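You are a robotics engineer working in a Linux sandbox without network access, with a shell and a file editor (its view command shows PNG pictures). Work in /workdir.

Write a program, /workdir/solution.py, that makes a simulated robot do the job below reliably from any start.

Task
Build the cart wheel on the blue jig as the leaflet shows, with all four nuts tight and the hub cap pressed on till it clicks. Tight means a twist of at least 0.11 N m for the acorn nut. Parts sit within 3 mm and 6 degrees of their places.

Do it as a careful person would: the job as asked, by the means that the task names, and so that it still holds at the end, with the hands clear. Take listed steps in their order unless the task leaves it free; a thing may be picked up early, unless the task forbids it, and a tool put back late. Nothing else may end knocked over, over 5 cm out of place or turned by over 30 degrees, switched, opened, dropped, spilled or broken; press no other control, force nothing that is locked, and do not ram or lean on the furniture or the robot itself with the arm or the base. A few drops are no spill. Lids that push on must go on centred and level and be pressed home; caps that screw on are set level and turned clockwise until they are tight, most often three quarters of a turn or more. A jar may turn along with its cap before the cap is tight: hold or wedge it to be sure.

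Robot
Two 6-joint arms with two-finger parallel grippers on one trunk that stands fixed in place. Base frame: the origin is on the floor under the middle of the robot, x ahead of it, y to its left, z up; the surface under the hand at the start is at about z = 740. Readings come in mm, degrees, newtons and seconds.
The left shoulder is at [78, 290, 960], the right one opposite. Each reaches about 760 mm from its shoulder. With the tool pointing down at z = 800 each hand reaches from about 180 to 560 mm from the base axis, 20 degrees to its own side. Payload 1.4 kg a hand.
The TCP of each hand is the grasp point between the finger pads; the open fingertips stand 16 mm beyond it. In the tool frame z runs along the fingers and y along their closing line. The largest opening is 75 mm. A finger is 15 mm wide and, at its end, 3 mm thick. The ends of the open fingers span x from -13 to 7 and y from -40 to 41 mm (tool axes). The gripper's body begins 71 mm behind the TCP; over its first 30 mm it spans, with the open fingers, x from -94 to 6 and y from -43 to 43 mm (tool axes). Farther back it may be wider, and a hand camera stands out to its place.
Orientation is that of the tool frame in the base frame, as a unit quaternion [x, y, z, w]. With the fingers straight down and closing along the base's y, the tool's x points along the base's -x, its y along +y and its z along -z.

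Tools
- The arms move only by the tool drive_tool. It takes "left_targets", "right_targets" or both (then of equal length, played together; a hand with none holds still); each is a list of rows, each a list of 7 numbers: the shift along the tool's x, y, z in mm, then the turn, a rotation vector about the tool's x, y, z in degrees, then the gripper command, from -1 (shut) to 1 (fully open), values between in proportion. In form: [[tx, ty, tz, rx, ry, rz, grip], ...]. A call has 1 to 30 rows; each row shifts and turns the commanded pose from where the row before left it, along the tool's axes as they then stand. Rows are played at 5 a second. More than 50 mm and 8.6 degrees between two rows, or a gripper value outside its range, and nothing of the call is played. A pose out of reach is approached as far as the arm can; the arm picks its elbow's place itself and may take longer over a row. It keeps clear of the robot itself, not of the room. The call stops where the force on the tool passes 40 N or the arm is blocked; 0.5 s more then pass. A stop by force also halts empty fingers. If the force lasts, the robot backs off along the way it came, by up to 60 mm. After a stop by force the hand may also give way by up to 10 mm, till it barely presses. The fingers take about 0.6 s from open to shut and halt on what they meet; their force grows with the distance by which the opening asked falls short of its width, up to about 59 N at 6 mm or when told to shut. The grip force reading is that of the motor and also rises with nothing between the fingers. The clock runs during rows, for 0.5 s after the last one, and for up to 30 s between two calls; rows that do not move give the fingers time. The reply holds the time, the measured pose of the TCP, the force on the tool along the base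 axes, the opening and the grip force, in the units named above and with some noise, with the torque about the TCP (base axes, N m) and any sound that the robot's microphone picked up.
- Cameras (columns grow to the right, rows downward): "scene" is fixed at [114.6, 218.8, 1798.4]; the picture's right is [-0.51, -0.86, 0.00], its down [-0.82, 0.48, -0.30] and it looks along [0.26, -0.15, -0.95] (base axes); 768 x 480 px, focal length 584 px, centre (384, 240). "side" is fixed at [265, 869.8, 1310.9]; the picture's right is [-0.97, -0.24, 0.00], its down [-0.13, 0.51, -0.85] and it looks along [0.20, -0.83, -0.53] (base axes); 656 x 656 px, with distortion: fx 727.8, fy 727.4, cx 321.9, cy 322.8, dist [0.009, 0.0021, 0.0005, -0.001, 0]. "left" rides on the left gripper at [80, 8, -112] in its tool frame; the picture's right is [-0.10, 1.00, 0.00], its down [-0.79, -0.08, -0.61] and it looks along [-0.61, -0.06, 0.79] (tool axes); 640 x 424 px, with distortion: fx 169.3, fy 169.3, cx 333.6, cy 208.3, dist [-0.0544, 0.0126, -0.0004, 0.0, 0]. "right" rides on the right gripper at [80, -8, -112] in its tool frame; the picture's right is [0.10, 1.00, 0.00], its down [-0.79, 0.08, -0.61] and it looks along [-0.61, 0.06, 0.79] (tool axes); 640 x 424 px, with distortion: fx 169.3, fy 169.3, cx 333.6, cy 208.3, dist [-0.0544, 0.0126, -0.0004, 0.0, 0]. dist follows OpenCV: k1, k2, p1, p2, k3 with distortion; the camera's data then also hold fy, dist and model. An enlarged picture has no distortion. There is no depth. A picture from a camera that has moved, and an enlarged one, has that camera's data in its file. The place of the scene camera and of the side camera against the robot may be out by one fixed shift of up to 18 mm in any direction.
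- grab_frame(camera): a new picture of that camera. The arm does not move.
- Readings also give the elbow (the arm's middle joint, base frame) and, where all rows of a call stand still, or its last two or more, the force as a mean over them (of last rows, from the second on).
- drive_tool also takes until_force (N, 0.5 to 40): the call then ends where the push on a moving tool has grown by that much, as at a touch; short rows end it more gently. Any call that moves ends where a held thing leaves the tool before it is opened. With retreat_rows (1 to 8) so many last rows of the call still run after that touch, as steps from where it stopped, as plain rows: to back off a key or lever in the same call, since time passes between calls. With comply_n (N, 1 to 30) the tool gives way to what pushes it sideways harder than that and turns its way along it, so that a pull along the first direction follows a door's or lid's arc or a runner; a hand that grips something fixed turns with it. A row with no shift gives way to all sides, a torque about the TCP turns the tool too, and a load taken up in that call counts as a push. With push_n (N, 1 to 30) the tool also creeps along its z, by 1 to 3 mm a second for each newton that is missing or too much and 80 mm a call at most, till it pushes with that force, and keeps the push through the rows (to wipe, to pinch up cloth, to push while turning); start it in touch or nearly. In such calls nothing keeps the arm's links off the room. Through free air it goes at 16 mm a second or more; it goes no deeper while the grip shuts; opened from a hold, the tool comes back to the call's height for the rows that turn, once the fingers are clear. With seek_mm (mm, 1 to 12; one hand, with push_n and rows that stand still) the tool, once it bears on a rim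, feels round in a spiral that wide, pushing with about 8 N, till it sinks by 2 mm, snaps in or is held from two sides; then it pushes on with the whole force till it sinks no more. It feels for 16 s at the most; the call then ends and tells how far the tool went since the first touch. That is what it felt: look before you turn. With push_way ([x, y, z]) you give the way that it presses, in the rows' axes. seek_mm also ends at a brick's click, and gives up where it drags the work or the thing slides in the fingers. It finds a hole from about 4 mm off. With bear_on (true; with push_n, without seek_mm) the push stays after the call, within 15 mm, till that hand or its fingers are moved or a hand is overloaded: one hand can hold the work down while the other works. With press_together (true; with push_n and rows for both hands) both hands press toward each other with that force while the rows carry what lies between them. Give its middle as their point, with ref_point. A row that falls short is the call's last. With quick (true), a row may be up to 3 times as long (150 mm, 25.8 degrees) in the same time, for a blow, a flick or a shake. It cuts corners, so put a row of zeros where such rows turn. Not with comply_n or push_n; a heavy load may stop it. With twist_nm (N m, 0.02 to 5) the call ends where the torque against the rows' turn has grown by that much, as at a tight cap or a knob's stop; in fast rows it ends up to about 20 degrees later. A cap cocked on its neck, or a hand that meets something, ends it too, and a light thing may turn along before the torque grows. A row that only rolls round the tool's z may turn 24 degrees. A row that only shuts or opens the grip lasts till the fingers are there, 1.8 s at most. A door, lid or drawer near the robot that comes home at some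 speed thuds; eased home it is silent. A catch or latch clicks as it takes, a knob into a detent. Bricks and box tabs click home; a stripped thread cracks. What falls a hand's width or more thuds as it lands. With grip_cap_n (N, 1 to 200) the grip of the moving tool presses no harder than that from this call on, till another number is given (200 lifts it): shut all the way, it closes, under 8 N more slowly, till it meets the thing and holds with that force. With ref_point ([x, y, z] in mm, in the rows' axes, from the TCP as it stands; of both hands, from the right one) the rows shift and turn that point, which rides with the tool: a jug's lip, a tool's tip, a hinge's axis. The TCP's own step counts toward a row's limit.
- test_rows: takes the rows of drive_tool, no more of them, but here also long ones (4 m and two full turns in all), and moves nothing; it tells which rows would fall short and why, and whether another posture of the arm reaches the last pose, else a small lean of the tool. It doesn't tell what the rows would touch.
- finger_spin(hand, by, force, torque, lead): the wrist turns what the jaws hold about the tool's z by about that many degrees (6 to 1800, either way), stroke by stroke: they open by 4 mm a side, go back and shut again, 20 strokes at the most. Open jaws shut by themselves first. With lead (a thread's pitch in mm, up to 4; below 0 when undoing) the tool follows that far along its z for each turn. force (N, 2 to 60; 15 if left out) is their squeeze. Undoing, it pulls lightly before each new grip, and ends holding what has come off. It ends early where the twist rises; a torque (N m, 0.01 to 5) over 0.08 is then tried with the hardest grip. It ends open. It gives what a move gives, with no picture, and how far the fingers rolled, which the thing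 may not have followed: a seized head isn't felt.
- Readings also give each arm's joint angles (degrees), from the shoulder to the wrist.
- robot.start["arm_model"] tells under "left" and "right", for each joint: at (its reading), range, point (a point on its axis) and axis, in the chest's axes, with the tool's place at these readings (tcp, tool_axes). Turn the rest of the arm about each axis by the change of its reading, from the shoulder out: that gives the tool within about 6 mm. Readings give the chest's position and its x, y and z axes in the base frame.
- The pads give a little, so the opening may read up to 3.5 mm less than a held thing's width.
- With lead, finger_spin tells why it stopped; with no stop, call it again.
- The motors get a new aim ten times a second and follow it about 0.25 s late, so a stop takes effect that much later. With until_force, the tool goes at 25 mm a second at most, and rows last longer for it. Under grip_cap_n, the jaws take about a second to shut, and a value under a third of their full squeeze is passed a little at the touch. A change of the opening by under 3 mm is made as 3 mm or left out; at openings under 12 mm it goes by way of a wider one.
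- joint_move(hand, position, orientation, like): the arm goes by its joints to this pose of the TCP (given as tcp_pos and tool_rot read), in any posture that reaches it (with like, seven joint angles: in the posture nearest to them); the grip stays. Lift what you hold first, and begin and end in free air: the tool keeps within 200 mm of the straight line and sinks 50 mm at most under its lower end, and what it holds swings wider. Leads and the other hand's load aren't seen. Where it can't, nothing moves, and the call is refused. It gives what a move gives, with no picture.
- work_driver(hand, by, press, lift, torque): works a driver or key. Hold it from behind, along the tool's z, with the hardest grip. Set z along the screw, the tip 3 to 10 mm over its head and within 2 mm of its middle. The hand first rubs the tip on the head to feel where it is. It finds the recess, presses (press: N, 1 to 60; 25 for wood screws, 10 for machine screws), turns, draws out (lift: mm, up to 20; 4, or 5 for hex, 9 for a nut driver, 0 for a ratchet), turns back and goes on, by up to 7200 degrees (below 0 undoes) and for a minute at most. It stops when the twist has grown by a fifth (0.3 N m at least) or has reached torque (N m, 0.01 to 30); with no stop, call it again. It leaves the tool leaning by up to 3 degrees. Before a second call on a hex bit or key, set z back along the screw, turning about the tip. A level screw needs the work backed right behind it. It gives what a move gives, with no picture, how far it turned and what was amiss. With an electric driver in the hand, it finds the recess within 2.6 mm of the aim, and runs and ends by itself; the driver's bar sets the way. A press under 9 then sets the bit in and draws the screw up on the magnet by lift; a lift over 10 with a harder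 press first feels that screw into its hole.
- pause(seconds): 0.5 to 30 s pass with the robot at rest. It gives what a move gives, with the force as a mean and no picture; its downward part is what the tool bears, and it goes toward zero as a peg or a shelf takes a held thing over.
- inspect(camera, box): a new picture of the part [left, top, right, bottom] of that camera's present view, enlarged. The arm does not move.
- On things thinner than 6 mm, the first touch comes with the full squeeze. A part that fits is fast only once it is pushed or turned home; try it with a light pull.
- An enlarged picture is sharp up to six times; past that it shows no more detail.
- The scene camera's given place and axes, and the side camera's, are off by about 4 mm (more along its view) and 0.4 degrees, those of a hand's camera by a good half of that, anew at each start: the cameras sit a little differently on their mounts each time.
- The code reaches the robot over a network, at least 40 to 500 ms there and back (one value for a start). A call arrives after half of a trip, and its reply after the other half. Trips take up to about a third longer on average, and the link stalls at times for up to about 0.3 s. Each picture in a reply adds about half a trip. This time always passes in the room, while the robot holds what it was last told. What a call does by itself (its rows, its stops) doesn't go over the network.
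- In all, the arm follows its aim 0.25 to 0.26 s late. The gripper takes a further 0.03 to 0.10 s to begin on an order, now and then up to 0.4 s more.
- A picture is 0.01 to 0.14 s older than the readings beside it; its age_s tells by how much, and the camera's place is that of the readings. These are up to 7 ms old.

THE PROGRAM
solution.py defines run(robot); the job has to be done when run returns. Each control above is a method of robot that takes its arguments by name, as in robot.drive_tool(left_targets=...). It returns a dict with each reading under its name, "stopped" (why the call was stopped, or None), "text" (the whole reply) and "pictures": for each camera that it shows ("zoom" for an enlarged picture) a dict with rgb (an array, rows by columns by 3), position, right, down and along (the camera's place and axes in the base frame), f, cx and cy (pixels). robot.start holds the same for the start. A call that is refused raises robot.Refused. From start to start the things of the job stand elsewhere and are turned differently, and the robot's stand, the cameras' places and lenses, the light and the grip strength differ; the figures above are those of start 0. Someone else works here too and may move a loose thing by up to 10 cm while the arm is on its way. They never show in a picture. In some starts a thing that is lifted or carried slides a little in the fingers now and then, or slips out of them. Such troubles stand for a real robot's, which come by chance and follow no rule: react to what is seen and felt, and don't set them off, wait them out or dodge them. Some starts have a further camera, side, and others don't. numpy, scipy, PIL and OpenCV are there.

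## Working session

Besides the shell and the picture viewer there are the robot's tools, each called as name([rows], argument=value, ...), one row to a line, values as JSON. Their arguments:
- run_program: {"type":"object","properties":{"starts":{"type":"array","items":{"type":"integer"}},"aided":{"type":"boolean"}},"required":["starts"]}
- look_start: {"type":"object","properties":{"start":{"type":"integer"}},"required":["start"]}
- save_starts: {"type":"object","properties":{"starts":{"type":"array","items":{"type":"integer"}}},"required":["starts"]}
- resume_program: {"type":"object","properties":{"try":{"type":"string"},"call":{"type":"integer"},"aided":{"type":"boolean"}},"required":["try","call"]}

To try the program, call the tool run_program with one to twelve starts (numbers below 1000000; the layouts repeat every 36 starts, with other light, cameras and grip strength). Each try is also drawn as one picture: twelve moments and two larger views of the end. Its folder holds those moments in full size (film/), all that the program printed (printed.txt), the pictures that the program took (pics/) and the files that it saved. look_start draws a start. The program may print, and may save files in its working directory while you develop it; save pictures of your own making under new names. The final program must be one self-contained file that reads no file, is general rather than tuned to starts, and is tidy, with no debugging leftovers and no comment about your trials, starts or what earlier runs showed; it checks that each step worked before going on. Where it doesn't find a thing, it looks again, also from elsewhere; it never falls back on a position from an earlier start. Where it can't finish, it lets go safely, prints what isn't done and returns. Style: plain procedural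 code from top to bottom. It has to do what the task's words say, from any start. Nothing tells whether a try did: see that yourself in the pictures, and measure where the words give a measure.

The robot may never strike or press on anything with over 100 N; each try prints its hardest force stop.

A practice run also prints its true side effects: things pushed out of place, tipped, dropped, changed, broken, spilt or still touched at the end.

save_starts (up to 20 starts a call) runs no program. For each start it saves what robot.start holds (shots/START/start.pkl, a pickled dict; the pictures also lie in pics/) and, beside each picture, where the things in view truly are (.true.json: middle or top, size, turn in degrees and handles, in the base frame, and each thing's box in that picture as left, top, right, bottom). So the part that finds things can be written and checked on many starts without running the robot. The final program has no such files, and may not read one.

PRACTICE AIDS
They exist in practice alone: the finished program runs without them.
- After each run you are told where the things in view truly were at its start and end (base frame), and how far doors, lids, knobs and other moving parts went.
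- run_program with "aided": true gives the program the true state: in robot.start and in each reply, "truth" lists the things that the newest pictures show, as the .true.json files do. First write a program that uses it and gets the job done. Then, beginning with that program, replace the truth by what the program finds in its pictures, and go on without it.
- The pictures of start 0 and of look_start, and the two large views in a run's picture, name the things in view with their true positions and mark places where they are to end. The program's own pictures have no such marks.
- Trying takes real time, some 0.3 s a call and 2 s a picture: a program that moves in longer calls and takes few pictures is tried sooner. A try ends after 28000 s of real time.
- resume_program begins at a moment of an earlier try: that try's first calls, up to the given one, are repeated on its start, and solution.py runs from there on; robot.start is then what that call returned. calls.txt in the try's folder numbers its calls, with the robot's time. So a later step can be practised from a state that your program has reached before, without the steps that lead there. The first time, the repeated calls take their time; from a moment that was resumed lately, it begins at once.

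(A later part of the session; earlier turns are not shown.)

```bash
cd /workdir && ls runs/052_start52 runs/052_start52/film | head -70; W=220 ./lg 052_start52 | awk '/STEP 16/{f=1} f' | grep -v "stroke" | tail -n +22 | head -120
```

```text
runs/052_start52:
calls.txt
film
film.png
log.txt
pics
printed.txt
sends.pkl
solution.py
state_0.pkl
state_1.pkl
state_10.pkl
state_11.pkl
state_12.pkl
state_13.pkl
state_14.pkl
state_15.pkl
state_16.pkl
state_17.pkl
state_18.pkl
state_19.pkl
state_2.pkl
state_20.pkl
state_3.pkl
state_4.pkl
state_5.pkl
state_6.pkl
state_7.pkl
state_8.pkl
state_9.pkl
state_cal.pkl
state_s.pkl
views.pkl

runs/052_start52/film:
00_0s.png
01_55s.png
02_128s.png
03_208s.png
04_325s.png
05_503s.png
06_783s.png
07_966s.png
08_1192s.png
09_1468s.png
10_1903s.png
11_2340s.png
[1122|1682s] nut 6.66 [-0.49 -0.02 6.76 0.11 0.11 1.11] 0.86
[1138|1715s] sight 530 [('tyr', 0.89, 105), ('whi', 0.91, 275), ('nut', 0.84, 117)] [0.48 -0.15 0.07 0.09 0.39 0.58] [-0.54 -0.61 0.42] [0.04 -0.2 0.23]
[1138|1715s] nut 5.63 [-0.37 -0.34 5.66 0.46 0.17 -124.49] 0.84
[1153|1749s] sight 532 [('whi', 0.95, 271), ('nut', 0.84, 110)] [0.56 -0.18 0.18 0.1 0.45 1.29] [0.12 0.19 0.1] [0.18 -0.44 -0.45]
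[1153|1749s] nut 4.47 [-0.43 -0.4 4.55 0.53 0.2 -123.77] 0.84
[1167|1782s] sight 534 [('whi', 0.92, 277), ('nut', 0.88, 117)] [0.56 -0.25 0.12 0.24 0.39 0.84] [0.12 -0.03 0.16] [1.16 0.2 -0.19]
[1167|1782s] nut 3.28 [-0.49 -0.37 3.34 0.56 0.01 -123.87] 0.88
[1184|1818s] sight 536 [('whi', 0.94, 276), ('nut', 0.89, 114)] [0.75 -0.32 0.27 0.2 0.49 1.15] [-0.14 -0.02 -0.21] [0.6 0.02 -0.15]
[1184|1818s] nut 2.16 [-0.65 -0.49 2.3 0.64 0.12 -123.87] 0.89
[1203|1855s] sight 538 [('whi', 0.94, 270), ('nut', 0.85, 115)] [0.74 -0.37 0.06 0.28 0.26 1.07] [0.09 -0.25 0.06] [-0.3 -0.15 -0.22]
[1203|1855s] nut 0.94 [-0.69 -0.46 0.97 0.46 -0.12 -123.83] 0.85
[1228|1903s] sight 540 [('whi', 0.95, 256), ('nut', 0.88, 86)] [-0.12 -0.63 -0.38 -0.6 -0.88 0.4] [-0.31 0.55 0.14] [0.01 0.43 0.12]
[1228|1903s] nut -0.27 [-0.64 -0.02 -0.38 -1.1 -0.39 -82.81] 0.88
[1231|1908s] lifted True
[1232|1910s] CHECKPOINT 17 real 3262 cpu 117
[1232|1910s] STEP 17 ('nut', (-28.28, 28.28))
[1232|1910s] grasp nut ((-0.23231057565830593), 'right', (12.257671056174743), 30, 0)
[1234|1914s] find_again nut 0.86 109 [-3.47 -0.35 -1.69 -0.2 -0.17 2.32]
[1234|1914s] grasp nut ((-0.26094995959960254), 'right', (14.5779653922203), 30, 0)
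[1236|1918s] find_again nut 0.70 115 [-0.17 -0.13 0.13 -0.31 -0.16 -0.41]
[1238|1920s] find_again nut 0.74 127 [-0.12 0.22 -0.11 -0.31 -0.02 -0.19]
[1244|1926s] at grasp [-0.8 0.4 0.49]
[1245|1928s] closed 12.90 [-0.32 0.62 0.6] [0.7 0. 0.6]
[1247|1930s] in hand 12.90 0.68 64 [1.26 0.69 0.07 -0.07 0.29 0.59] [-0.4 0.5 -2.8]
[1251|1939s] sight 547 [('upp', 0.88, 164), ('tyr', 0.98, 121), ('whi', 0.93, 201), ('nut', 0.77, 56)] [-1.1 -0.69 0.69 -0.1 0.22 0.57] [-0.06 -0.83 -0.46] [-1.14 -0.96 -1.09]
[1254|1942s] sight 550 [('upp', 0.9, 149), ('tyr', 0.94, 110), ('whi', 0.87, 202), ('nut', 0.79, 55)] [0.57 0.32 -0.36 -0.02 0.08 -0.6] [-0.19 -0.02 -0.01] [0.85 -0.16 0.56]
[1257|1946s] line 3 7.98 [0.8 0.79 1.98 0.59 -1.3 0.]
[1259|1946s] sight 552 [('upp', 0.9, 152), ('tyr', 0.9, 106), ('whi', 0.9, 207), ('nut', 0.77, 55)] [0. -0.02 0.13 0.41 -0.67 -0.64] [-0.29 0.03 0.27] [0.07 0.2 0.1]
[1262|1950s] line 3 7.20 [0.71 0.6 1.2 1.14 -1.79 -0.]
[1264|1950s] sight 554 [('upp', 0.91, 149), ('tyr', 0.88, 104), ('whi', 0.91, 207), ('nut', 0.79, 55)] [-0.01 -0.03 0.05 0.24 -0.36 0.18] [-0.18 0.15 0.04] [-0.14 0.11 -0.14]
[1266|1953s] line 2 7.19 [0.56 0.56 1.19 1.41 -2.09 -0.]
[1268|1953s] sight 556 [('upp', 0.9, 148), ('tyr', 0.87, 104), ('whi', 0.9, 207), ('nut', 0.82, 55)] [0.07 0.03 0.01 0.12 -0.17 -0.76] [-0.04 -0. 0.17] [0.15 0.01 -0.01]
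[1268|1953s] line 0 7.14 [0.53 0.51 1.14 1.58 -2.13 -0.01]
[1271|1956s] sight 558 [('upp', 0.89, 151), ('tyr', 0.85, 101), ('whi', 0.87, 207), ('nut', 0.77, 54)] [-0.28 -0.17 0.24 0.03 -0.01 1.41] [0.03 -0.03 -0.15] [-0.1 0.07 -0.01]
[1271|1956s] enter [0.59 0.5 9.3 1.25 -1.67 1.19] [0.4 -0.3 1.7]
[1274|1960s] sight 561 [('upp', 0.86, 152), ('tyr', 0.81, 103), ('whi', 0.92, 205), ('nut', 0.73, 55)] [-0.23 -0.12 -0.03 -0.29 0.54 0.29] [0.15 -0.04 -0.22] [-0.45 -0.24 -0.17]
[1274|1960s] enter [-0.02 -0.33 6.89 0.48 -1.18 1.44] [-2.2 -1.7 5.2]
[1279|1969s] sight 563 [('tyr', 0.94, 109), ('whi', 0.98, 272), ('nut', 0.76, 51)] [0.13 0.07 0.08 0.3 -0.51 -0.21] [0.26 0.38 0.28] [2.21 -0.19 0.66]
[1279|1969s] pulled 55 -5 [-0.5 -0.51 6.95 0.47 -1.02 -64.59]
[1284|1974s] sight 565 [('upp', 0.74, 149), ('tyr', 0.93, 134), ('whi', 0.97, 313), ('nut', 0.83, 108)] [-0.19 1.21 0.99 -0.42 1.08 1.03] [0.38 -0.02 -0.27] [0.13 0.09 -0.73]
[1284|1974s] RESTS nut [-0.43 -0.09 6.69 0.02 0.11 0.99] 0.83
[1284|1974s] plan ((3.669609920453214), 'left', 18, (25), (-95))
[1289|1988s] sight 567 [('upp', 0.74, 156), ('whi', 0.98, 278), ('nut', 0.76, 111)] [0.11 -0.09 0.11 -0.01 -0.14 0.47] [-0.28 -0.38 -0.89] [-1.47 0.13 -0.31]
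[1292|1990s] sight 569 [('whi', 0.96, 273), ('nut', 0.92, 88)] [0.07 -0.06 0.01 0.13 -0.19 0.42] [0.76 -0.94 0.58] [-0.32 -0.2 0.19]
[1292|1990s] nut 6.75 [-0.37 -0.32 6.81 -0.07 -0.23 1.88] 0.92
[1306|2022s] sight 571 [('upp', 0.76, 148), ('whi', 0.97, 259), ('nut', 0.83, 102)] [0.58 -0.1 0.01 0.14 -0.26 1.24] [-1.13 0.24 -0.73] [-0.26 -0.65 0.28]
[1306|2022s] nut 5.61 [-0.41 -0.42 5.61 -0.25 -0.21 -88.95] 0.83
[1320|2055s] sight 573 [('upp', 0.69, 147), ('whi', 0.97, 259), ('nut', 0.68, 101), ('nut', 0.81, 102)] [0.61 -0.18 0.09 0.23 -0.27 1.32] [-0.02 0.04 -0.04] [-0.45 -0.23 0.15]
[1320|2055s] nut 4.40 [-0.49 -0.4 4.45 -0.25 -0.3 -88.78] 0.81
[1334|2088s] sight 575 [('upp', 0.7, 147), ('whi', 0.97, 257), ('nut', 0.66, 101), ('nut', 0.8, 100)] [0.54 -0.23 -0.04 0.04 -0.27 0.99] [-0.04 0.22 -0.04] [0.2 -0.35 0.4]
[1334|2088s] nut 3.13 [-0.5 -0.32 3.11 -0.29 -0.09 -89.14] 0.80
[1348|2121s] sight 577 [('upp', 0.72, 157), ('whi', 0.98, 258), ('nut', 0.64, 101), ('nut', 0.77, 102)] [0.52 -0.38 0.2 -0.17 -0.28 0.77] [0.08 0.06 -0.29] [-0.08 -0.05 -0.29]
[1348|2121s] nut 1.99 [-0.61 -0.21 2.09 -0.34 0.13 -89.25] 0.77
[1362|2153s] sight 579 [('upp', 0.67, 153), ('whi', 0.98, 253), ('nut', 0.6, 101), ('nut', 0.73, 102)] [0.64 -0.16 -0.01 0.62 0.02 1.38] [0.28 -0.41 0.33] [-0.18 0.13 -0.18]
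[1362|2153s] nut 0.73 [-0.49 -0.43 0.72 0.14 -0.67 -88.73] 0.73
[1388|2205s] sight 581 [('upp', 0.71, 156), ('whi', 0.98, 253), ('nut', 0.76, 84)] [0.14 -1.02 -0.31 -0.65 -0.16 -0.17] [0.52 0.4 0.38] [-0.21 -0.04 0.06]
[1388|2205s] nut -0.31 [-0.84 -0.6 -0.31 -0.55 0.38 -27.84] 0.76
[1391|2210s] lifted True
[1392|2212s] CHECKPOINT 18 real 4071 cpu 131
[1392|2212s] STEP 18 ('seal', (0, 0))
[1392|2212s] grasp seal ((-3.701044905117315), 'right', (-15), 30, 0)
[1394|2217s] find_again seal 0.99 181 [-2.06 -0.72 0.95 -0.65 0.07 -0.]
[1394|2217s] grasp seal ((-3.596172972302992), 'right', (-20), 30, 0)
[1397|2220s] find_again seal 0.90 201 [0.62 -0.25 0.09 -0.56 -0.01 -0.]
[1401|2224s] find_again seal 0.87 209 [-0.1 -0.47 -0.11 -0.61 -0.1 -0.]
[1406|2230s] at grasp [0.24 -0.01 0.5]
[1407|2232s] closed 31.40 [1.11 0.06 1.08] [-2.1 1.3 1.2]
[1409|2233s] in hand 31.40 0.76 165 [0.95 -0.48 0.69 -0.43 -0.59 -0.] [-0.5 1.1 -2.8]
[1413|2243s] sight 587 [('upp', 0.88, 175), ('whi', 0.85, 218), ('sea', 0.87, 135)] [0.88 -0.27 -0.52 -0.17 -0.24 -0.] [0.4 -0.45 -0.12] [-0.06 -0.25 -0.29]
[1416|2245s] sight 589 [('upp', 0.87, 162), ('whi', 0.83, 256), ('sea', 0.83, 138)] [0.25 -0.04 -0.09 -0.05 -0.01 -0.] [0.15 -0. -0.06] [-0.19 -0.01 0.11]
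[1417|2247s] line 1 6.29 [-0.07 0.28 0.29 0.27 -1.06 0.01]
[1419|2247s] sight 591 [('upp', 0.79, 162), ('whi', 0.85, 258), ('sea', 0.81, 135)] [-0.26 0.06 0.14 0.03 0.05 0.] [0.27 -0.08 -0.05] [0.15 -0. 0.42]
[1419|2247s] line 0 6.00 [-0.15 0.19 0. 0.13 -1.09 0.01]
[1422|2250s] sight 593 [('whi', 0.97, 278), ('nut', 0.55, 101), ('sea', 0.84, 133)] [-0.27 0.1 0.1 0.07 0.22 0.] [0.24 0.01 -0.3] [-1.02 0.05 -0.37]
[1422|2250s] enter [-0.47 0.43 5.36 -1.04 -0.42 0.21] [0.2 0.1 1.4]
[1425|2254s] sight 595 [('whi', 0.95, 283), ('nut', 0.53, 105), ('sea', 0.87, 133)] [0.1 -0.03 -0.04 -0.07 -0.13 -0.] [0.05 -0.21 -0.26] [-0.32 0.06 0.02]
[1425|2254s] enter [-0.28 0.55 2.35 -1.06 -0.63 0.14] [0.5 -0.3 3.7]
[1428|2258s] sight 597 [('whi', 0.98, 283), ('nut', 0.54, 105), ('sea', 0.87, 134)] [0.05 -0.03 -0.02 0.02 0.03 0.] [0.01 0.06 -0.3] [0.07 -0.16 -0.41]
[1428|2258s] lead 1 [0.38 0.95 0.28 -0.87 -0.9 0.05] [-1.9 -1.6 5.3]
[1433|2264s] sight 599 [('whi', 0.95, 290), ('nut', 0.53, 102), ('sea', 0.92, 195)] [-0.54 0.15 -0.46 0.16 0.04 0.] [-0.14 0.13 0.23] [1.44 -0.07 0.15]
[1433|2264s] RESTS seal [0.27 0.77 0.36 -0.75 -0.86 0.07] 0.92
[1433|2264s] CHECKPOINT 19 real 4147 cpu 137
[1433|2264s] STEP 19 ('cap', (0, 0))
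[1433|2264s] grasp cap ((-1.9123676788610158), 'right', (-5), 36, 0)
[1435|2271s] find_again cap 0.99 116 [-0.96 0.76 0.27 -0.42 -0.17 0.]
[1435|2271s] grasp cap ((-1.9184593395278484), 'right', (-10), 36, 0)
[1437|2273s] find_again cap 1.00 135 [-0.06 -0.57 -0.16 -0.49 -0.11 0.]
[1440|2276s] find_again cap 0.96 144 [0.9 -0.26 0.06 -0.52 -0.38 0.]
[1443|2279s] at grasp [-0.42 -0.31 -0.76]
[1444|2282s] closed 40.30 [-0. -0.28 -0.32] [2.7 -1.6 1.5]
[1446|2284s] in hand 40.30 0.97 83 [-0.64 -0.08 -0.43 -0.19 -0.78 0.] [-0.4 -0.4 -2.6]
[1449|2290s] sight 605 [('whi', 0.83, 225), ('sea', 0.64, 151), ('cap', 0.95, 110)] [0.35 -0.04 -0.2 -0.12 0.01 0.] [-0.59 0.24 -0.] [-0.75 -0.32 -0.11]
[1452|2292s] sight 607 [('whi', 0.94, 254), ('cap', 0.9, 112)] [0.14 -0.06 -0.07 -0.08 -0.55 0.] [0.52 0.01 -0.05] [-0.25 0.57 0.51]
[1455|2296s] line 3 7.14 [-0.1 0.6 1.14 1.25 -0.64 -0.01]
[1457|2296s] sight 609 [('whi', 0.95, 251), ('cap', 0.82, 115)] [-0.53 0.09 0.13 0.01 0.4 -0.] [0.01 -0.09 0.] [-0.22 -0.28 0.28]
[1457|2296s] line 0 7.17 [-0.09 0.22 1.17 0.9 -0.41 -0.]
[1460|2299s] sight 611 [('whi', 0.97, 271), ('nut', 0.54, 103), ('cap', 0.93, 113)] [0.5 -0.09 -0.14 -0. 0.41 0.] [0.14 0.03 -0.05] [0.3 0.17 -0.3]
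[1460|2299s] enter [0.14 0.43 24.09 0.1 0.52 -3.67] [0. -0.3 1.5]
[1463|2304s] sight 613 [('whi', 0.97, 292), ('nut', 0.53, 106), ('cap', 0.96, 113)] [0.05 0.01 0.03 -0.06 -0.07 -0.] [0.04 0.19 -0.1] [-0.27 0.02 0.12]
[1463|2304s] enter [-0.76 0.16 16.73 -0.13 0.67 -3.75] [0.3 -0.1 1.9]
[1466|2307s] sight 615 [('whi', 0.97, 295), ('nut', 0.46, 111), ('cap', 0.9, 99)] [-0. 0.03 -0.01 -0.02 0.31 0.] [-0.08 0.05 0.06] [-0.11 -0.07 -0.02]
[1466|2307s] lead 1 [-0.71 0.01 7.84 -0.03 0.37 -3.85] [1.8 -0.7 1.8]
[1471|2313s] sight 617 [('tyr', 0.69, 101), ('whi', 0.9, 300), ('cap', 0.97, 115)] [0.27 -0.54 -6.81 -0.39 -0.13 -0.] [-0.12 0.05 -0.07] [1.41 0.08 -0.16]
[1471|2313s] RESTS cap [0.1 0.1 1.42 -0.1 -0.1 -3.89] 0.97
[1474|2316s] sight 619 [('whi', 0.93, 296), ('nut', 0.49, 106), ('cap', 0.97, 110)] [0.02 -0.03 0.04 0.01 -0.07 -0.] [-0.02 0.05 -0.01] [-1.14 0.23 -0.12]
[1478|2323s] press 5.00 [-0.32 -0.72 2.41 -0.58 -0.63 -0.73] [-2.8 -1.6 9.3]
[1479|2325s] press 10.00 [-0.32 -1.24 1.01 -0.81 -0.73 -0.77] [-1.4 -1. 14.4]
[1480|2328s] >> heard: snap
[1480|2328s] press 15.00 [-1.28 -2.92 -0.53 -1.25 -0.55 -0.86] [-2.2 -1.4 20.2]
[1484|2331s] sight 621 [('tyr', 0.68, 114), ('whi', 0.93, 305), ('cap', 0.97, 111)] [-0.01 -0.04 -1.18 -0.26 -0.09 0.] [-0.17 -0.01 -0.12] [1.14 0.04 0.11]
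[1484|2331s] PRESSED cap [0.17 0.06 0.27 -0.16 -0.38 -3.89] 0.97
[1484|2331s] CHECKPOINT 20 real 4302 cpu 144
```

```bash
cd /workdir && cat dev/pics.py | head -40; RAW=1 C=2 W=700 python dev/pics.py 052_start52 700 1103 1228 1484
```

```text
# pics.py run call call ... : the pictures taken at (or first after) those calls
exec(open('dev/off.py').read())
run='runs/'+sys.argv[1];R=records(run,'fit');ims=[]
for c in map(int,sys.argv[2:]):
    rs=[r for r in R if r['call']>=c];r=[x for x in rs if x['call']==rs[0]['call']][-1]
    V,T=revive(r)
    for v in V: ims.append(draw(v,[] if os.environ.get('RAW') else T[:r['n']],V,T[r['n']:],gamma=float(os.environ.get('G',1)))[::-1,::-1].copy());cv2.putText(ims[-1],f"{r['call']} {v['hand']}",(3,16),0,.55,(0,255,255),1)
sheet(ims,'v/a.png',int(os.environ.get('C',3)),int(os.environ.get('W',480)))
```

View /workdir/v/a.png

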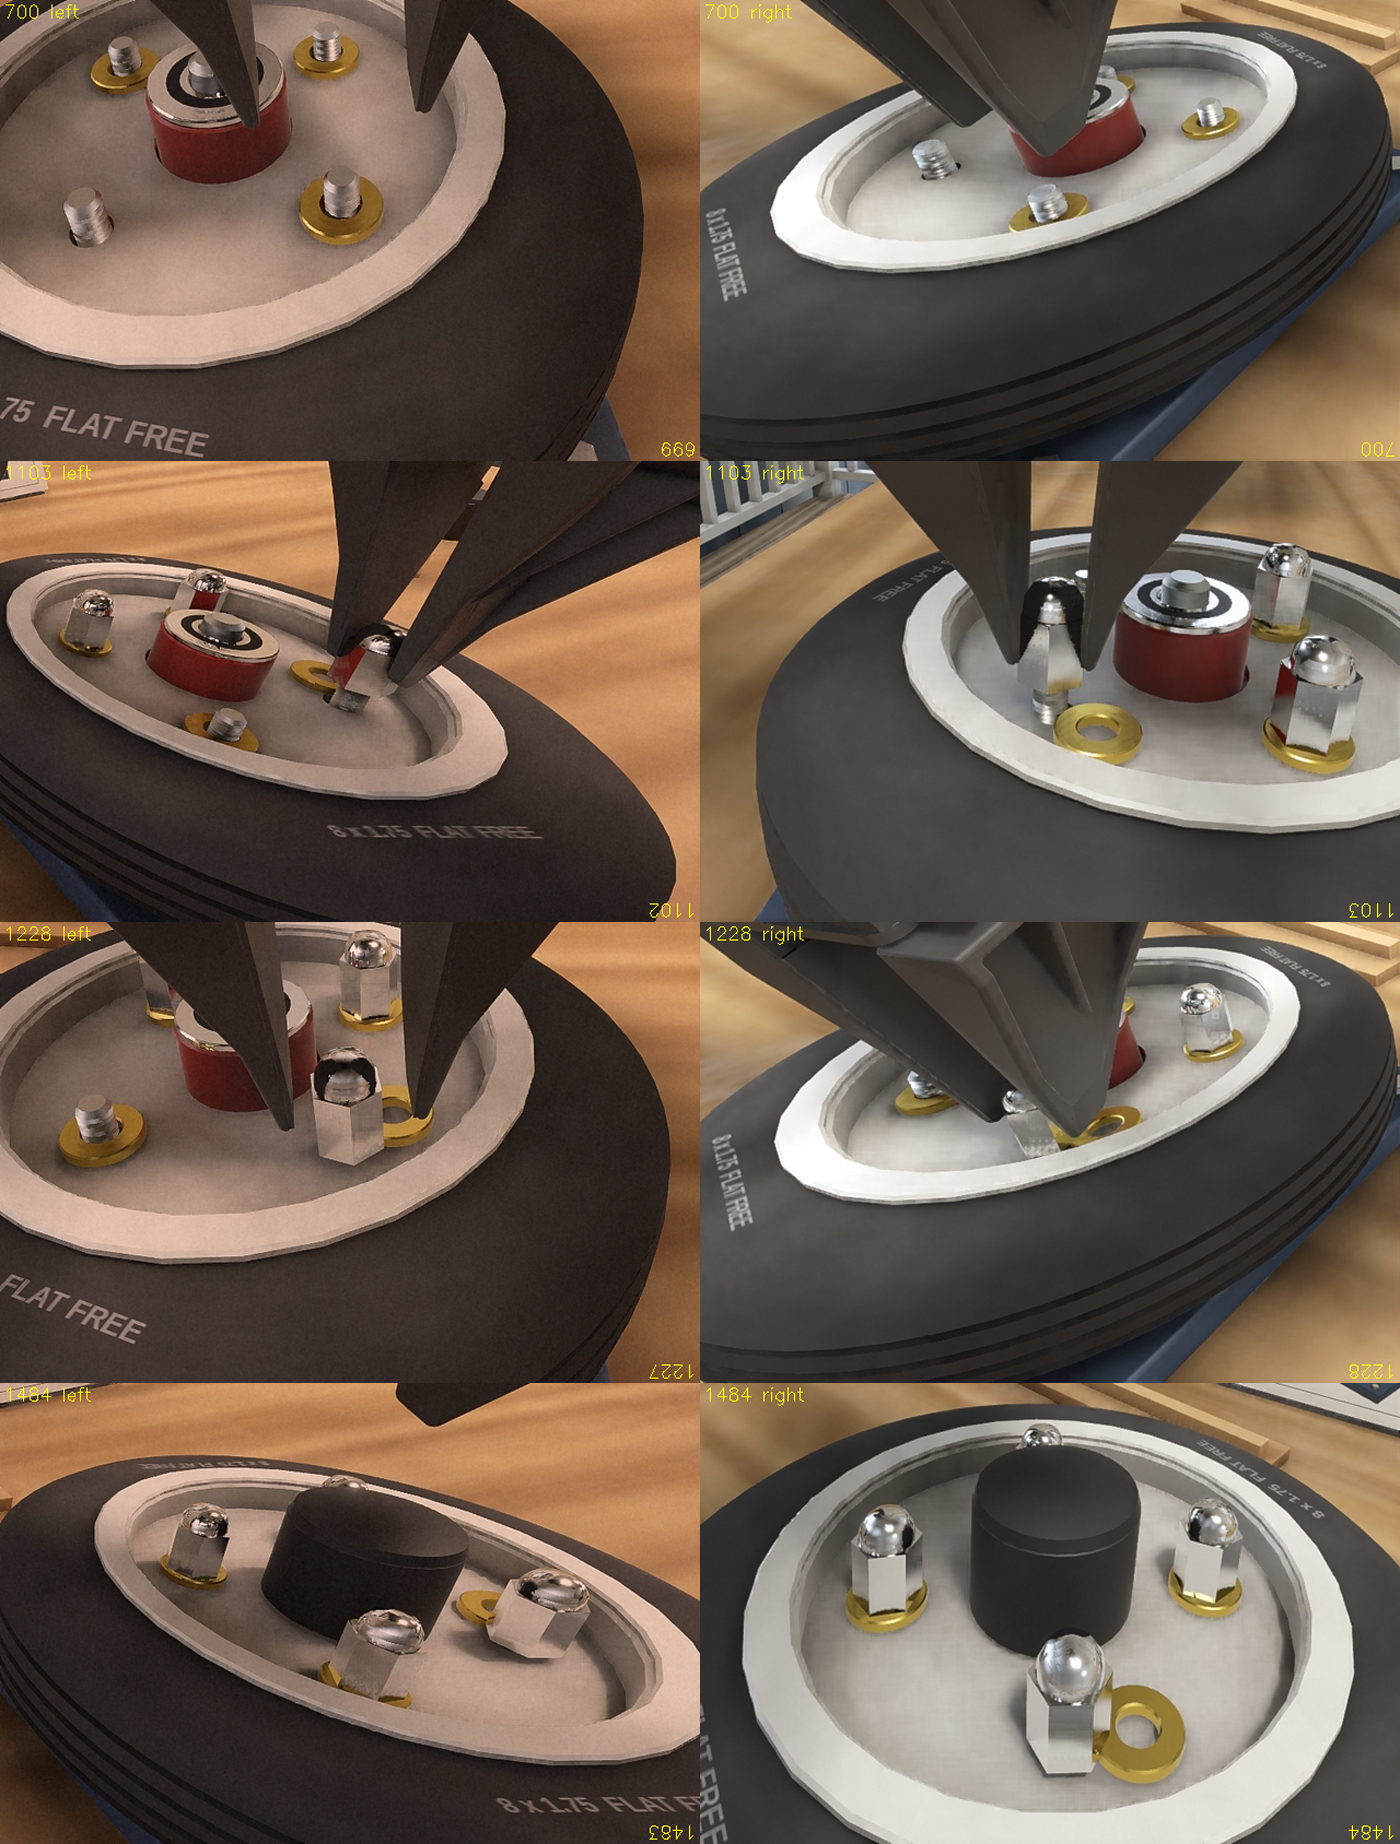

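```bash
cd /workdir && RAW=1 C=4 W=400 python dev/pics.py 052_start52 751 769 784 789 793 796 812 903 922 943 948 1079
```

```text
(no output)
```

View /workdir/v/a.png

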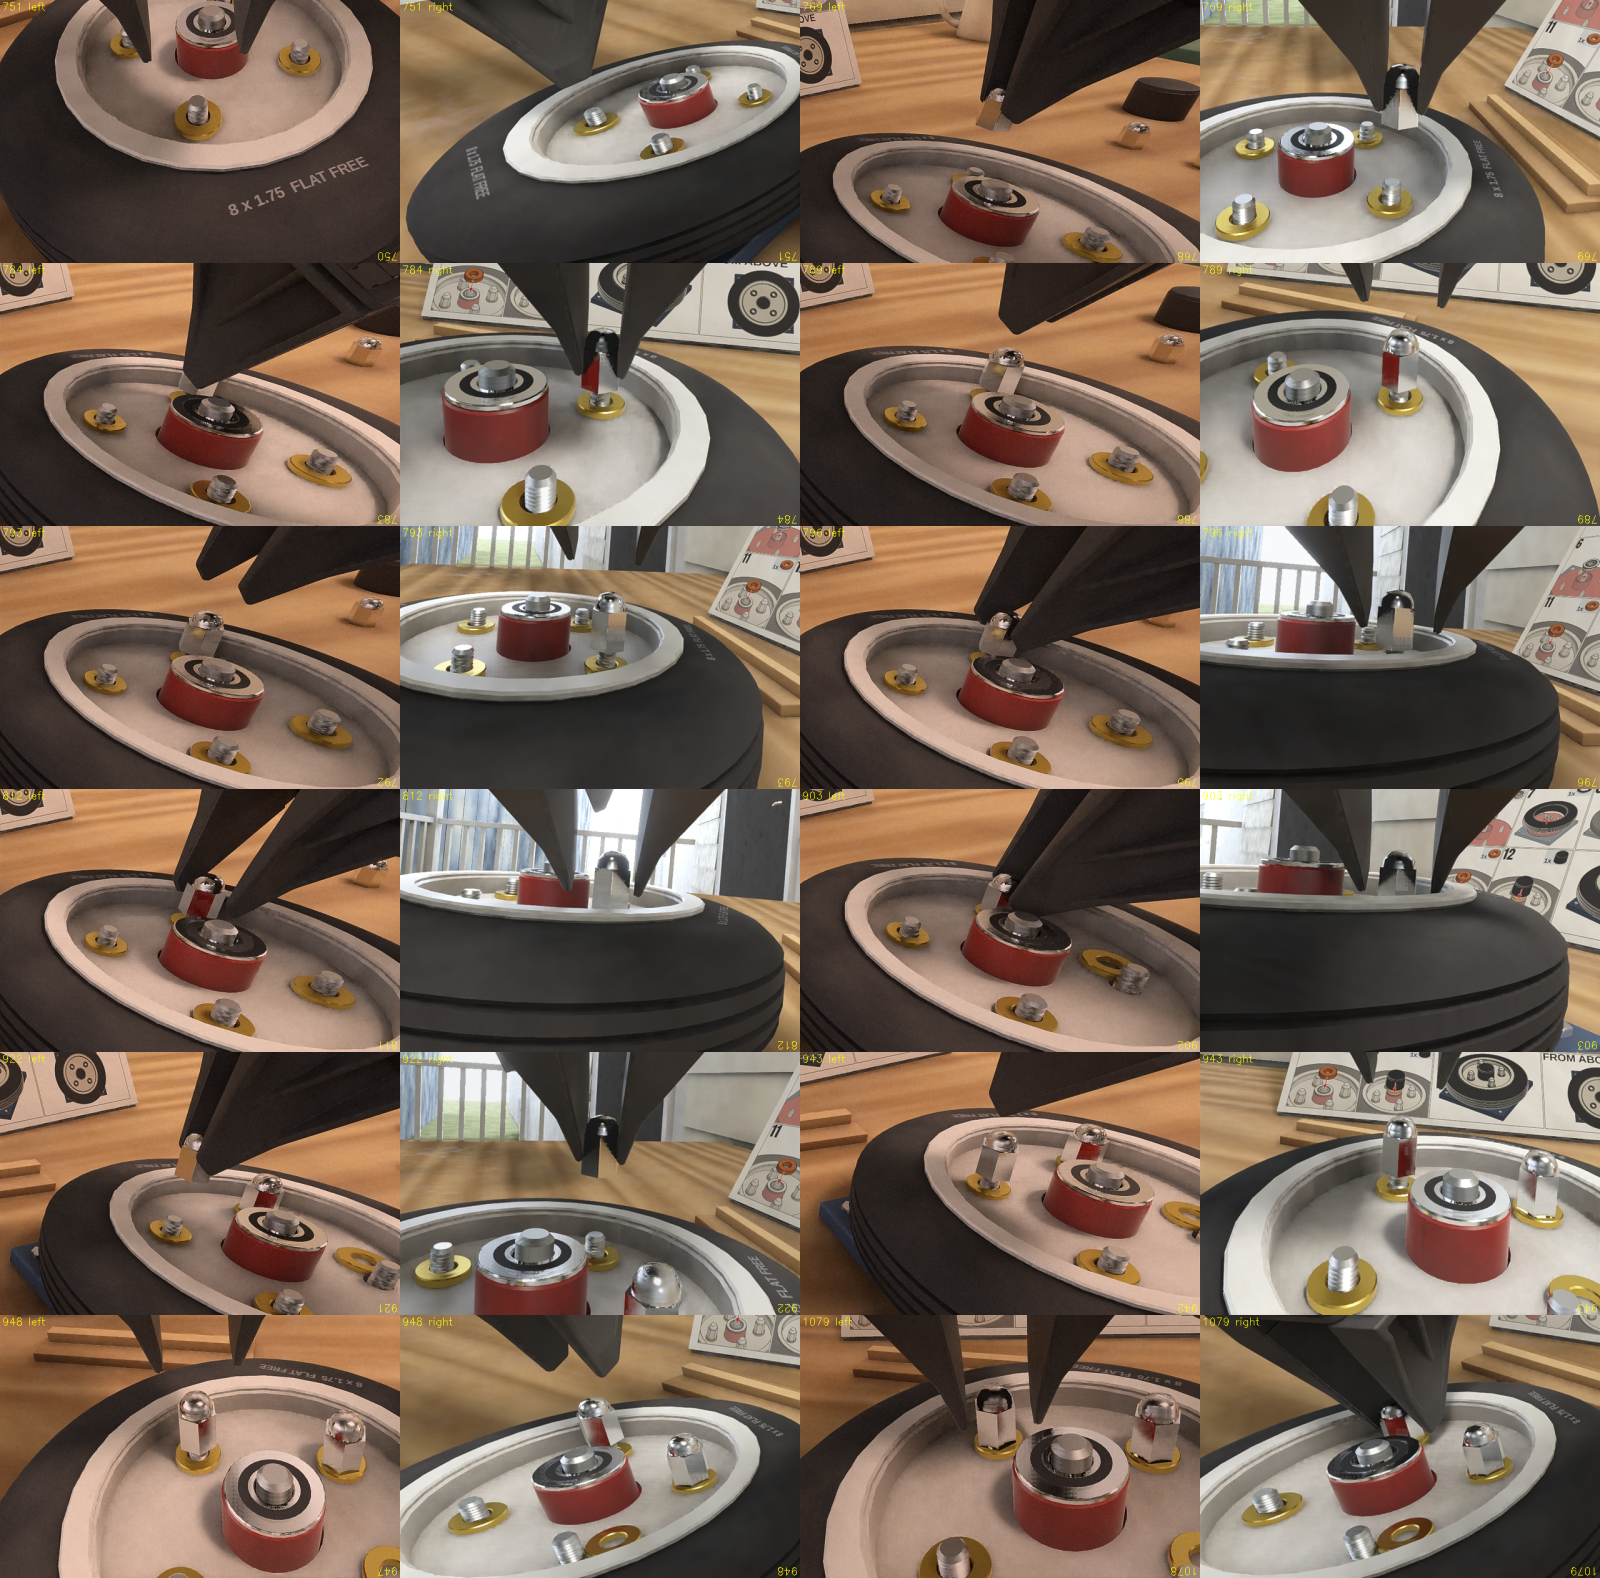

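```bash
cd /workdir && RAW=1 C=4 W=400 python dev/pics.py 052_start52 830 846 863 878; W=200 ./lg 052_start52 | awk -F'[][|]' '$2>=860 && $2<=907' | head -60
```

```text
[863|1198s] sight 470 [('upp', 0.6, 131), ('whi', 0.94, 261), ('nut', 0.7, 76)] [0.23 -0.52 -0.12 -0.02 -0.64 1.95] [-0.3 0.02 0.05] [0.09 0.65 0.51]
[863|1198s] nut 1.78 [-0.33 -0.46 1.73 -0.14 -0.71 -98.2] 0.70
[866|1205s] stroke 90.72 -29.37 12.90 0.07 0.19 [1.34 2.13 0.14]
[870|1215s] stroke 90.63 -29.33 12.90 0.08 0.19 [0.59 2.88 -2.23]
[874|1226s] stroke 90.67 -29.24 12.90 0.08 0.19 [0.89 2.62 -0.93]
[878|1231s] sight 472 [('upp', 0.56, 135), ('whi', 0.92, 256), ('nut', 0.71, 68)] [0.58 -0.45 -0.06 -0.1 -0.89 2.88] [0.1 -0.15 -0.51] [-0.89 -0.96 0.33]
[878|1231s] nut 0.50 [-0.09 -0.73 0.47 -0.28 -0.98 -97.22] 0.71
[880|1235s] stroke 90.76 71.59 12.90 0.06 0.12 [1.57 -1.3 -1.04]
[881|1237s] stroke 70.63 51.01 12.90 0.09 0.13 [0.64 -1.24 -1.07]
[882|1239s] stroke 50.51 30.83 12.90 0.07 0.08 [0.06 -0.53 -0.97]
[883|1241s] stroke 30.38 10.73 12.90 0.08 0.12 [-0.5 0.04 -1.33]
[884|1244s] stroke 10.25 -9.63 12.90 0.09 0.16 [-0.33 1.21 -1.44]
[885|1246s] stroke -9.87 -29.84 12.90 0.06 0.13 [-0.03 2.07 -1.2]
[889|1255s] stroke 90.16 70.95 12.90 0.10 0.15 [1.99 -0.06 -0.53]
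[890|1257s] stroke 70.14 50.74 12.90 0.08 0.11 [1.49 -0.07 -0.65]
[891|1259s] stroke 50.11 30.56 12.90 0.11 0.12 [1.22 0.18 -0.75]
[892|1261s] stroke 30.08 10.60 12.90 0.10 0.15 [0.8 0.24 -1.31]
[893|1263s] stroke 10.05 -9.34 12.90 0.17 0.26 [0.65 0.58 -1.29]
[894|1265s] stroke -9.97 -29.20 12.90 0.13 0.23 [1.11 0.97 -1.23]
[898|1274s] stroke 90.80 72.07 12.90 0.18 0.23 [3.13 1.04 0.05]
[899|1276s] stroke 70.66 51.93 12.90 0.32 0.36 [2.95 0.81 0.1]
[903|1279s] sight 474 [('upp', 0.73, 180), ('whi', 0.91, 221), ('nut', 0.72, 67)] [-0.9 0.87 -0.49 0.96 0.38 -0.12] [0.74 -0.4 0.08] [0.34 -0.69 -0.11]
[903|1279s] nut -0.48 [-1.16 0.47 -0.49 0.62 0.83 -19.05] 0.72
[905|1282s] stroke 51.93 46.84 12.90 0.38 0.42 [2.21 1.46 -0.69]
[906|1284s] lifted True
[907|1286s] CHECKPOINT 15 real 2049 cpu 95
[907|1286s] STEP 15 ('nut', (28.28, 28.28))
[907|1286s] grasp nut ((-1.0506514513997127), 'right', (-14.510237160754556), 48, 0)
```

View /workdir/v/a.png

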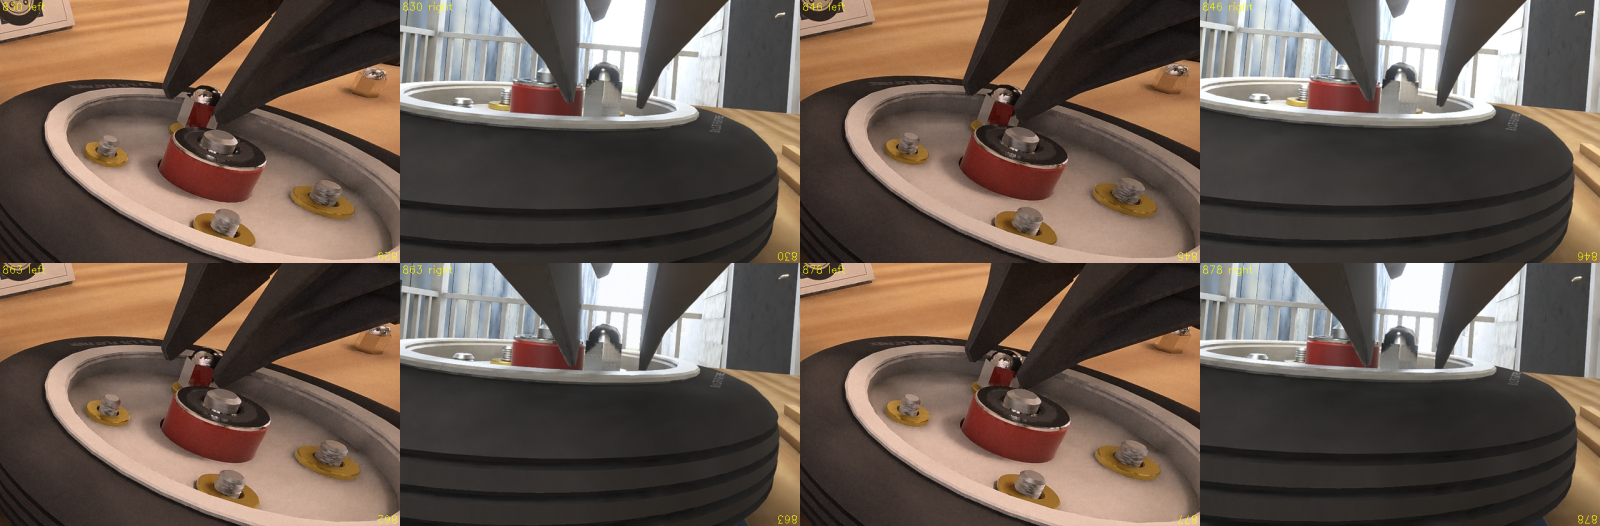

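```bash
cd /workdir && cat dev/sends.py; python dev/sends.py 052_start52 876 906 | cut -c1-230; cat /tmp/a.py
```

```text
import pickle,sys,numpy as np
np.set_printoptions(precision=2,suppress=True,linewidth=250)
def sends(run):
    out=[]
    with open(f'runs/{run}/sends.pkl','rb') as f:
        while True:
            try: out.append(pickle.load(f))
            except EOFError: return out
if __name__=='__main__':
    for s in sends(sys.argv[1]):
        if int(sys.argv[2])<=s['call']<=int(sys.argv[3]): print(s['call'],s['hand'][0],s['by'][0][:6],'dq',s['q']-s['q0'],'aim-q0',s['aim']-s['q0'],'aim-q',s['aim']-s['q'],'lead',s['lead'][:,1:4].T.ravel())
876 r follow dq [ -22.73   -1.08    1.88   -4.52  -99.16 -119.73] aim-q0 [ -23.45    1.58   -0.82   -2.6  -100.04 -121.3 ] aim-q [-0.72  2.66 -2.69  1.92 -0.88 -1.57] lead [-1.15  2.13 -1.57  0.2  -1.32  0.23]
879 r set_fi dq [-0.    0.6  -1.27  2.24 -0.33 -1.34] aim-q0 [-0.72  2.66 -2.69  1.92 -0.88 -1.57] aim-q [-0.72  2.06 -1.42 -0.32 -0.55 -0.24] lead [-1.15  2.13 -1.57  0.2  -1.32  0.23]
880 r follow dq [  2.3  -11.84  26.89 -33.4   11.52  25.39] aim-q0 [  2.31 -12.87  26.72 -34.03  13.94  26.83] aim-q [ 0.01 -1.03 -0.17 -0.63  2.42  1.44] lead [-1.15  2.13 -1.57  0.2  -1.32  0.23]
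881 r follow dq [  4.27  -4.95  11.51 -15.19  18.7   18.83] aim-q0 [  4.45  -6.02  11.72 -16.51  20.53  20.19] aim-q [ 0.18 -1.07  0.21 -1.33  1.82  1.36] lead [-1.15  2.13 -1.57  0.2  -1.32  0.23]
882 r follow dq [ 5.04 -1.47  3.78 -4.96 20.1  15.46] aim-q0 [ 5.32 -2.48  3.6  -5.66 21.95 16.83] aim-q [ 0.28 -1.   -0.18 -0.7   1.86  1.38] lead [-1.15  2.13 -1.57  0.2  -1.32  0.23]
883 r follow dq [ 5.06  1.58 -3.81  5.2  20.09 15.43] aim-q0 [ 5.36  3.94 -6.26  6.72 21.82 17.08] aim-q [ 0.3   2.37 -2.45  1.52  1.73  1.65] lead [-1.15  2.13 -1.57  0.2  -1.32  0.23]
884 r follow dq [  3.94   5.09 -12.72  17.55  17.6   19.37] aim-q0 [  4.23   7.84 -15.58  19.31  19.03  21.03] aim-q [ 0.29  2.75 -2.86  1.76  1.43  1.67] lead [-1.15  2.13 -1.57  0.2  -1.32  0.23]
885 r follow dq [  2.21  12.7  -28.42  35.09  11.83  26.87] aim-q0 [  2.53  15.93 -32.04  36.93  13.16  28.58] aim-q [ 0.32  3.22 -3.62  1.84  1.33  1.71] lead [-1.15  2.13 -1.57  0.2  -1.32  0.23]
886 r relax dq [-0.06 -0.16  0.78 -0.4   0.01  0.08] aim-q0 [-0.32  0.49 -0.69 -0.55  0.28  0.51] aim-q [-0.26  0.66 -1.47 -0.15  0.28  0.43] lead [-1.15  2.13 -1.57  0.2  -1.32  0.23]
887 r follow dq [ -22.85   -2.06    4.56   -7.22  -99.33 -119.55] aim-q0 [ -23.52    0.57    2.02   -5.48 -100.14 -120.86] aim-q [-0.67  2.63 -2.54  1.74 -0.81 -1.3 ] lead [-1.15  2.13 -1.57  0.2  -1.32  0.23]
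888 r set_fi dq [-0.03  0.06 -0.    0.79 -0.25 -0.84] aim-q0 [-0.67  2.63 -2.54  1.74 -0.81 -1.3 ] aim-q [-0.64  2.57 -2.54  0.95 -0.56 -0.46] lead [-1.15  2.13 -1.57  0.2  -1.32  0.23]
889 r follow dq [  2.43 -10.8   24.23 -30.37  11.8   24.87] aim-q0 [  2.5  -12.    24.58 -32.11  14.08  26.34] aim-q [ 0.07 -1.2   0.35 -1.74  2.28  1.47] lead [-1.15  2.13 -1.57  0.2  -1.32  0.23]
890 r follow dq [  4.22  -5.03  11.89 -15.7   18.32  18.51] aim-q0 [  4.52  -6.    11.96 -17.26  20.37  20.01] aim-q [ 0.3  -0.97  0.08 -1.56  2.06  1.5 ] lead [-1.15  2.13 -1.57  0.2  -1.32  0.23]
891 r follow dq [ 5.19 -1.46  3.51 -4.48 20.33 15.38] aim-q0 [ 5.43 -2.31  3.32 -5.69 22.11 16.87] aim-q [ 0.24 -0.85 -0.19 -1.21  1.78  1.49] lead [-1.15  2.13 -1.57  0.2  -1.32  0.23]
892 r follow dq [ 5.14  1.66 -4.    5.36 20.1  15.3 ] aim-q0 [ 5.29  4.12 -6.35  6.31 21.62 17.13] aim-q [ 0.16  2.46 -2.35  0.94  1.52  1.82] lead [-1.15  2.13 -1.57  0.2  -1.32  0.23]
893 r follow dq [  3.9    5.33 -13.14  17.78  17.25  19.06] aim-q0 [  4.06   7.93 -15.49  18.74  18.7   21.15] aim-q [ 0.16  2.6  -2.34  0.96  1.46  2.1 ] lead [-1.15  2.13 -1.57  0.2  -1.32  0.23]
894 r follow dq [  2.24  12.   -26.68  33.04  11.78  26.42] aim-q0 [  2.38  15.72 -31.41  36.01  13.11  28.9 ] aim-q [ 0.14  3.72 -4.73  2.97  1.33  2.47] lead [-1.15  2.13 -1.57  0.2  -1.32  0.23]
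895 r relax dq [-0.02  0.01  0.22  0.06  0.06  0.3 ] aim-q0 [-0.32  0.49 -0.69 -0.55  0.28  0.51] aim-q [-0.3   0.48 -0.91 -0.61  0.22  0.21] lead [-1.15  2.13 -1.57  0.2  -1.32  0.23]
896 r follow dq [ -23.16   -1.01    2.25   -4.33  -99.56 -120.17] aim-q0 [ -23.74    1.48    0.21   -3.27 -100.49 -121.27] aim-q [-0.58  2.48 -2.03  1.06 -0.93 -1.1 ] lead [-1.15  2.13 -1.57  0.2  -1.32  0.23]
897 r set_fi dq [-0.    0.04  0.06  0.88 -0.14 -0.83] aim-q0 [-0.58  2.48 -2.03  1.06 -0.93 -1.1 ] aim-q [-0.58  2.44 -2.09  0.18 -0.79 -0.27] lead [-1.15  2.13 -1.57  0.2  -1.32  0.23]
898 r follow dq [  2.37 -11.52  25.81 -31.9   11.3   24.51] aim-q0 [  2.49 -12.56  25.82 -33.78  13.72  26.92] aim-q [ 0.11 -1.04  0.   -1.88  2.42  2.42] lead [-1.15  2.13 -1.57  0.2  -1.32  0.23]
899 r follow dq [  4.19  -5.1   12.08 -16.05  18.09  18.79] aim-q0 [  4.55  -5.96  11.91 -17.79  20.52  21.18] aim-q [ 0.36 -0.85 -0.17 -1.75  2.43  2.39] lead [-1.15  2.13 -1.57  0.2  -1.32  0.23]
900 r relax dq [-0.17  0.03 -0.04  0.16 -0.   -0.02] aim-q0 [-0.32  0.49 -0.69 -0.55  0.28  0.51] aim-q [-0.15  0.47 -0.65 -0.7   0.28  0.53] lead [-1.15  2.13 -1.57  0.2  -1.32  0.23]
901 r follow dq [-0.35  0.14 -0.32  0.18 -0.71  0.04] aim-q0 [-0.94  2.62 -2.43  0.39 -0.94  0.57] aim-q [-0.59  2.48 -2.11  0.21 -0.23  0.53] lead [-1.15  2.13 -1.57  0.2  -1.32  0.23]
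904 r set_fi dq [-0.    0.07 -0.22  0.31 -0.17  0.01] aim-q0 [-0.59  2.48 -2.11  0.21 -0.23  0.53] aim-q [-0.58  2.41 -1.89 -0.1  -0.06  0.51] lead [-1.15  2.13 -1.57  0.2  -1.32  0.23]
905 r follow dq [ 1.62 -1.01  2.49 -3.33  5.48  4.26] aim-q0 [ 2.01 -1.78  2.24 -4.69  8.57  6.62] aim-q [ 0.39 -0.76 -0.25 -1.36  3.09  2.35] lead [-1.15  2.13 -1.57  0.2  -1.32  0.23]
906 r relax dq [-0.1   0.05 -0.07  0.12  0.05  0.11] aim-q0 [-0.32  0.49 -0.69 -0.55  0.28  0.51] aim-q [-0.22  0.44 -0.62 -0.67  0.23  0.4 ] lead [-1.15  2.13 -1.57  0.2  -1.32  0.23]
exec(open('dev/off.py').read())
def load(p):
    w,a,c=pickle.load(open(f'runs/{p}.pkl','rb'));world.update(w);arms.update(a)
    for t in [world['jig'],*world['loose'],*world['built']]: t['shape']=SHAPES[t['kind']]
if __name__=='__main__':
  load('039_start12/state_4')
  t=[t for t in world['loose'] if t['kind']=='lower bearing'][0]
  print(t['pose'][:3,3])
  for yaw,tilt in((30,24),(30,12),(20,12),(20,36),(0,24)):
    g=grasp_at('lower bearing',t['pose'],yaw,tilt,0);print(yaw,tilt,joints_for('left',g),merit('left',g,42,[x for x in everything() if x is not t]))
```

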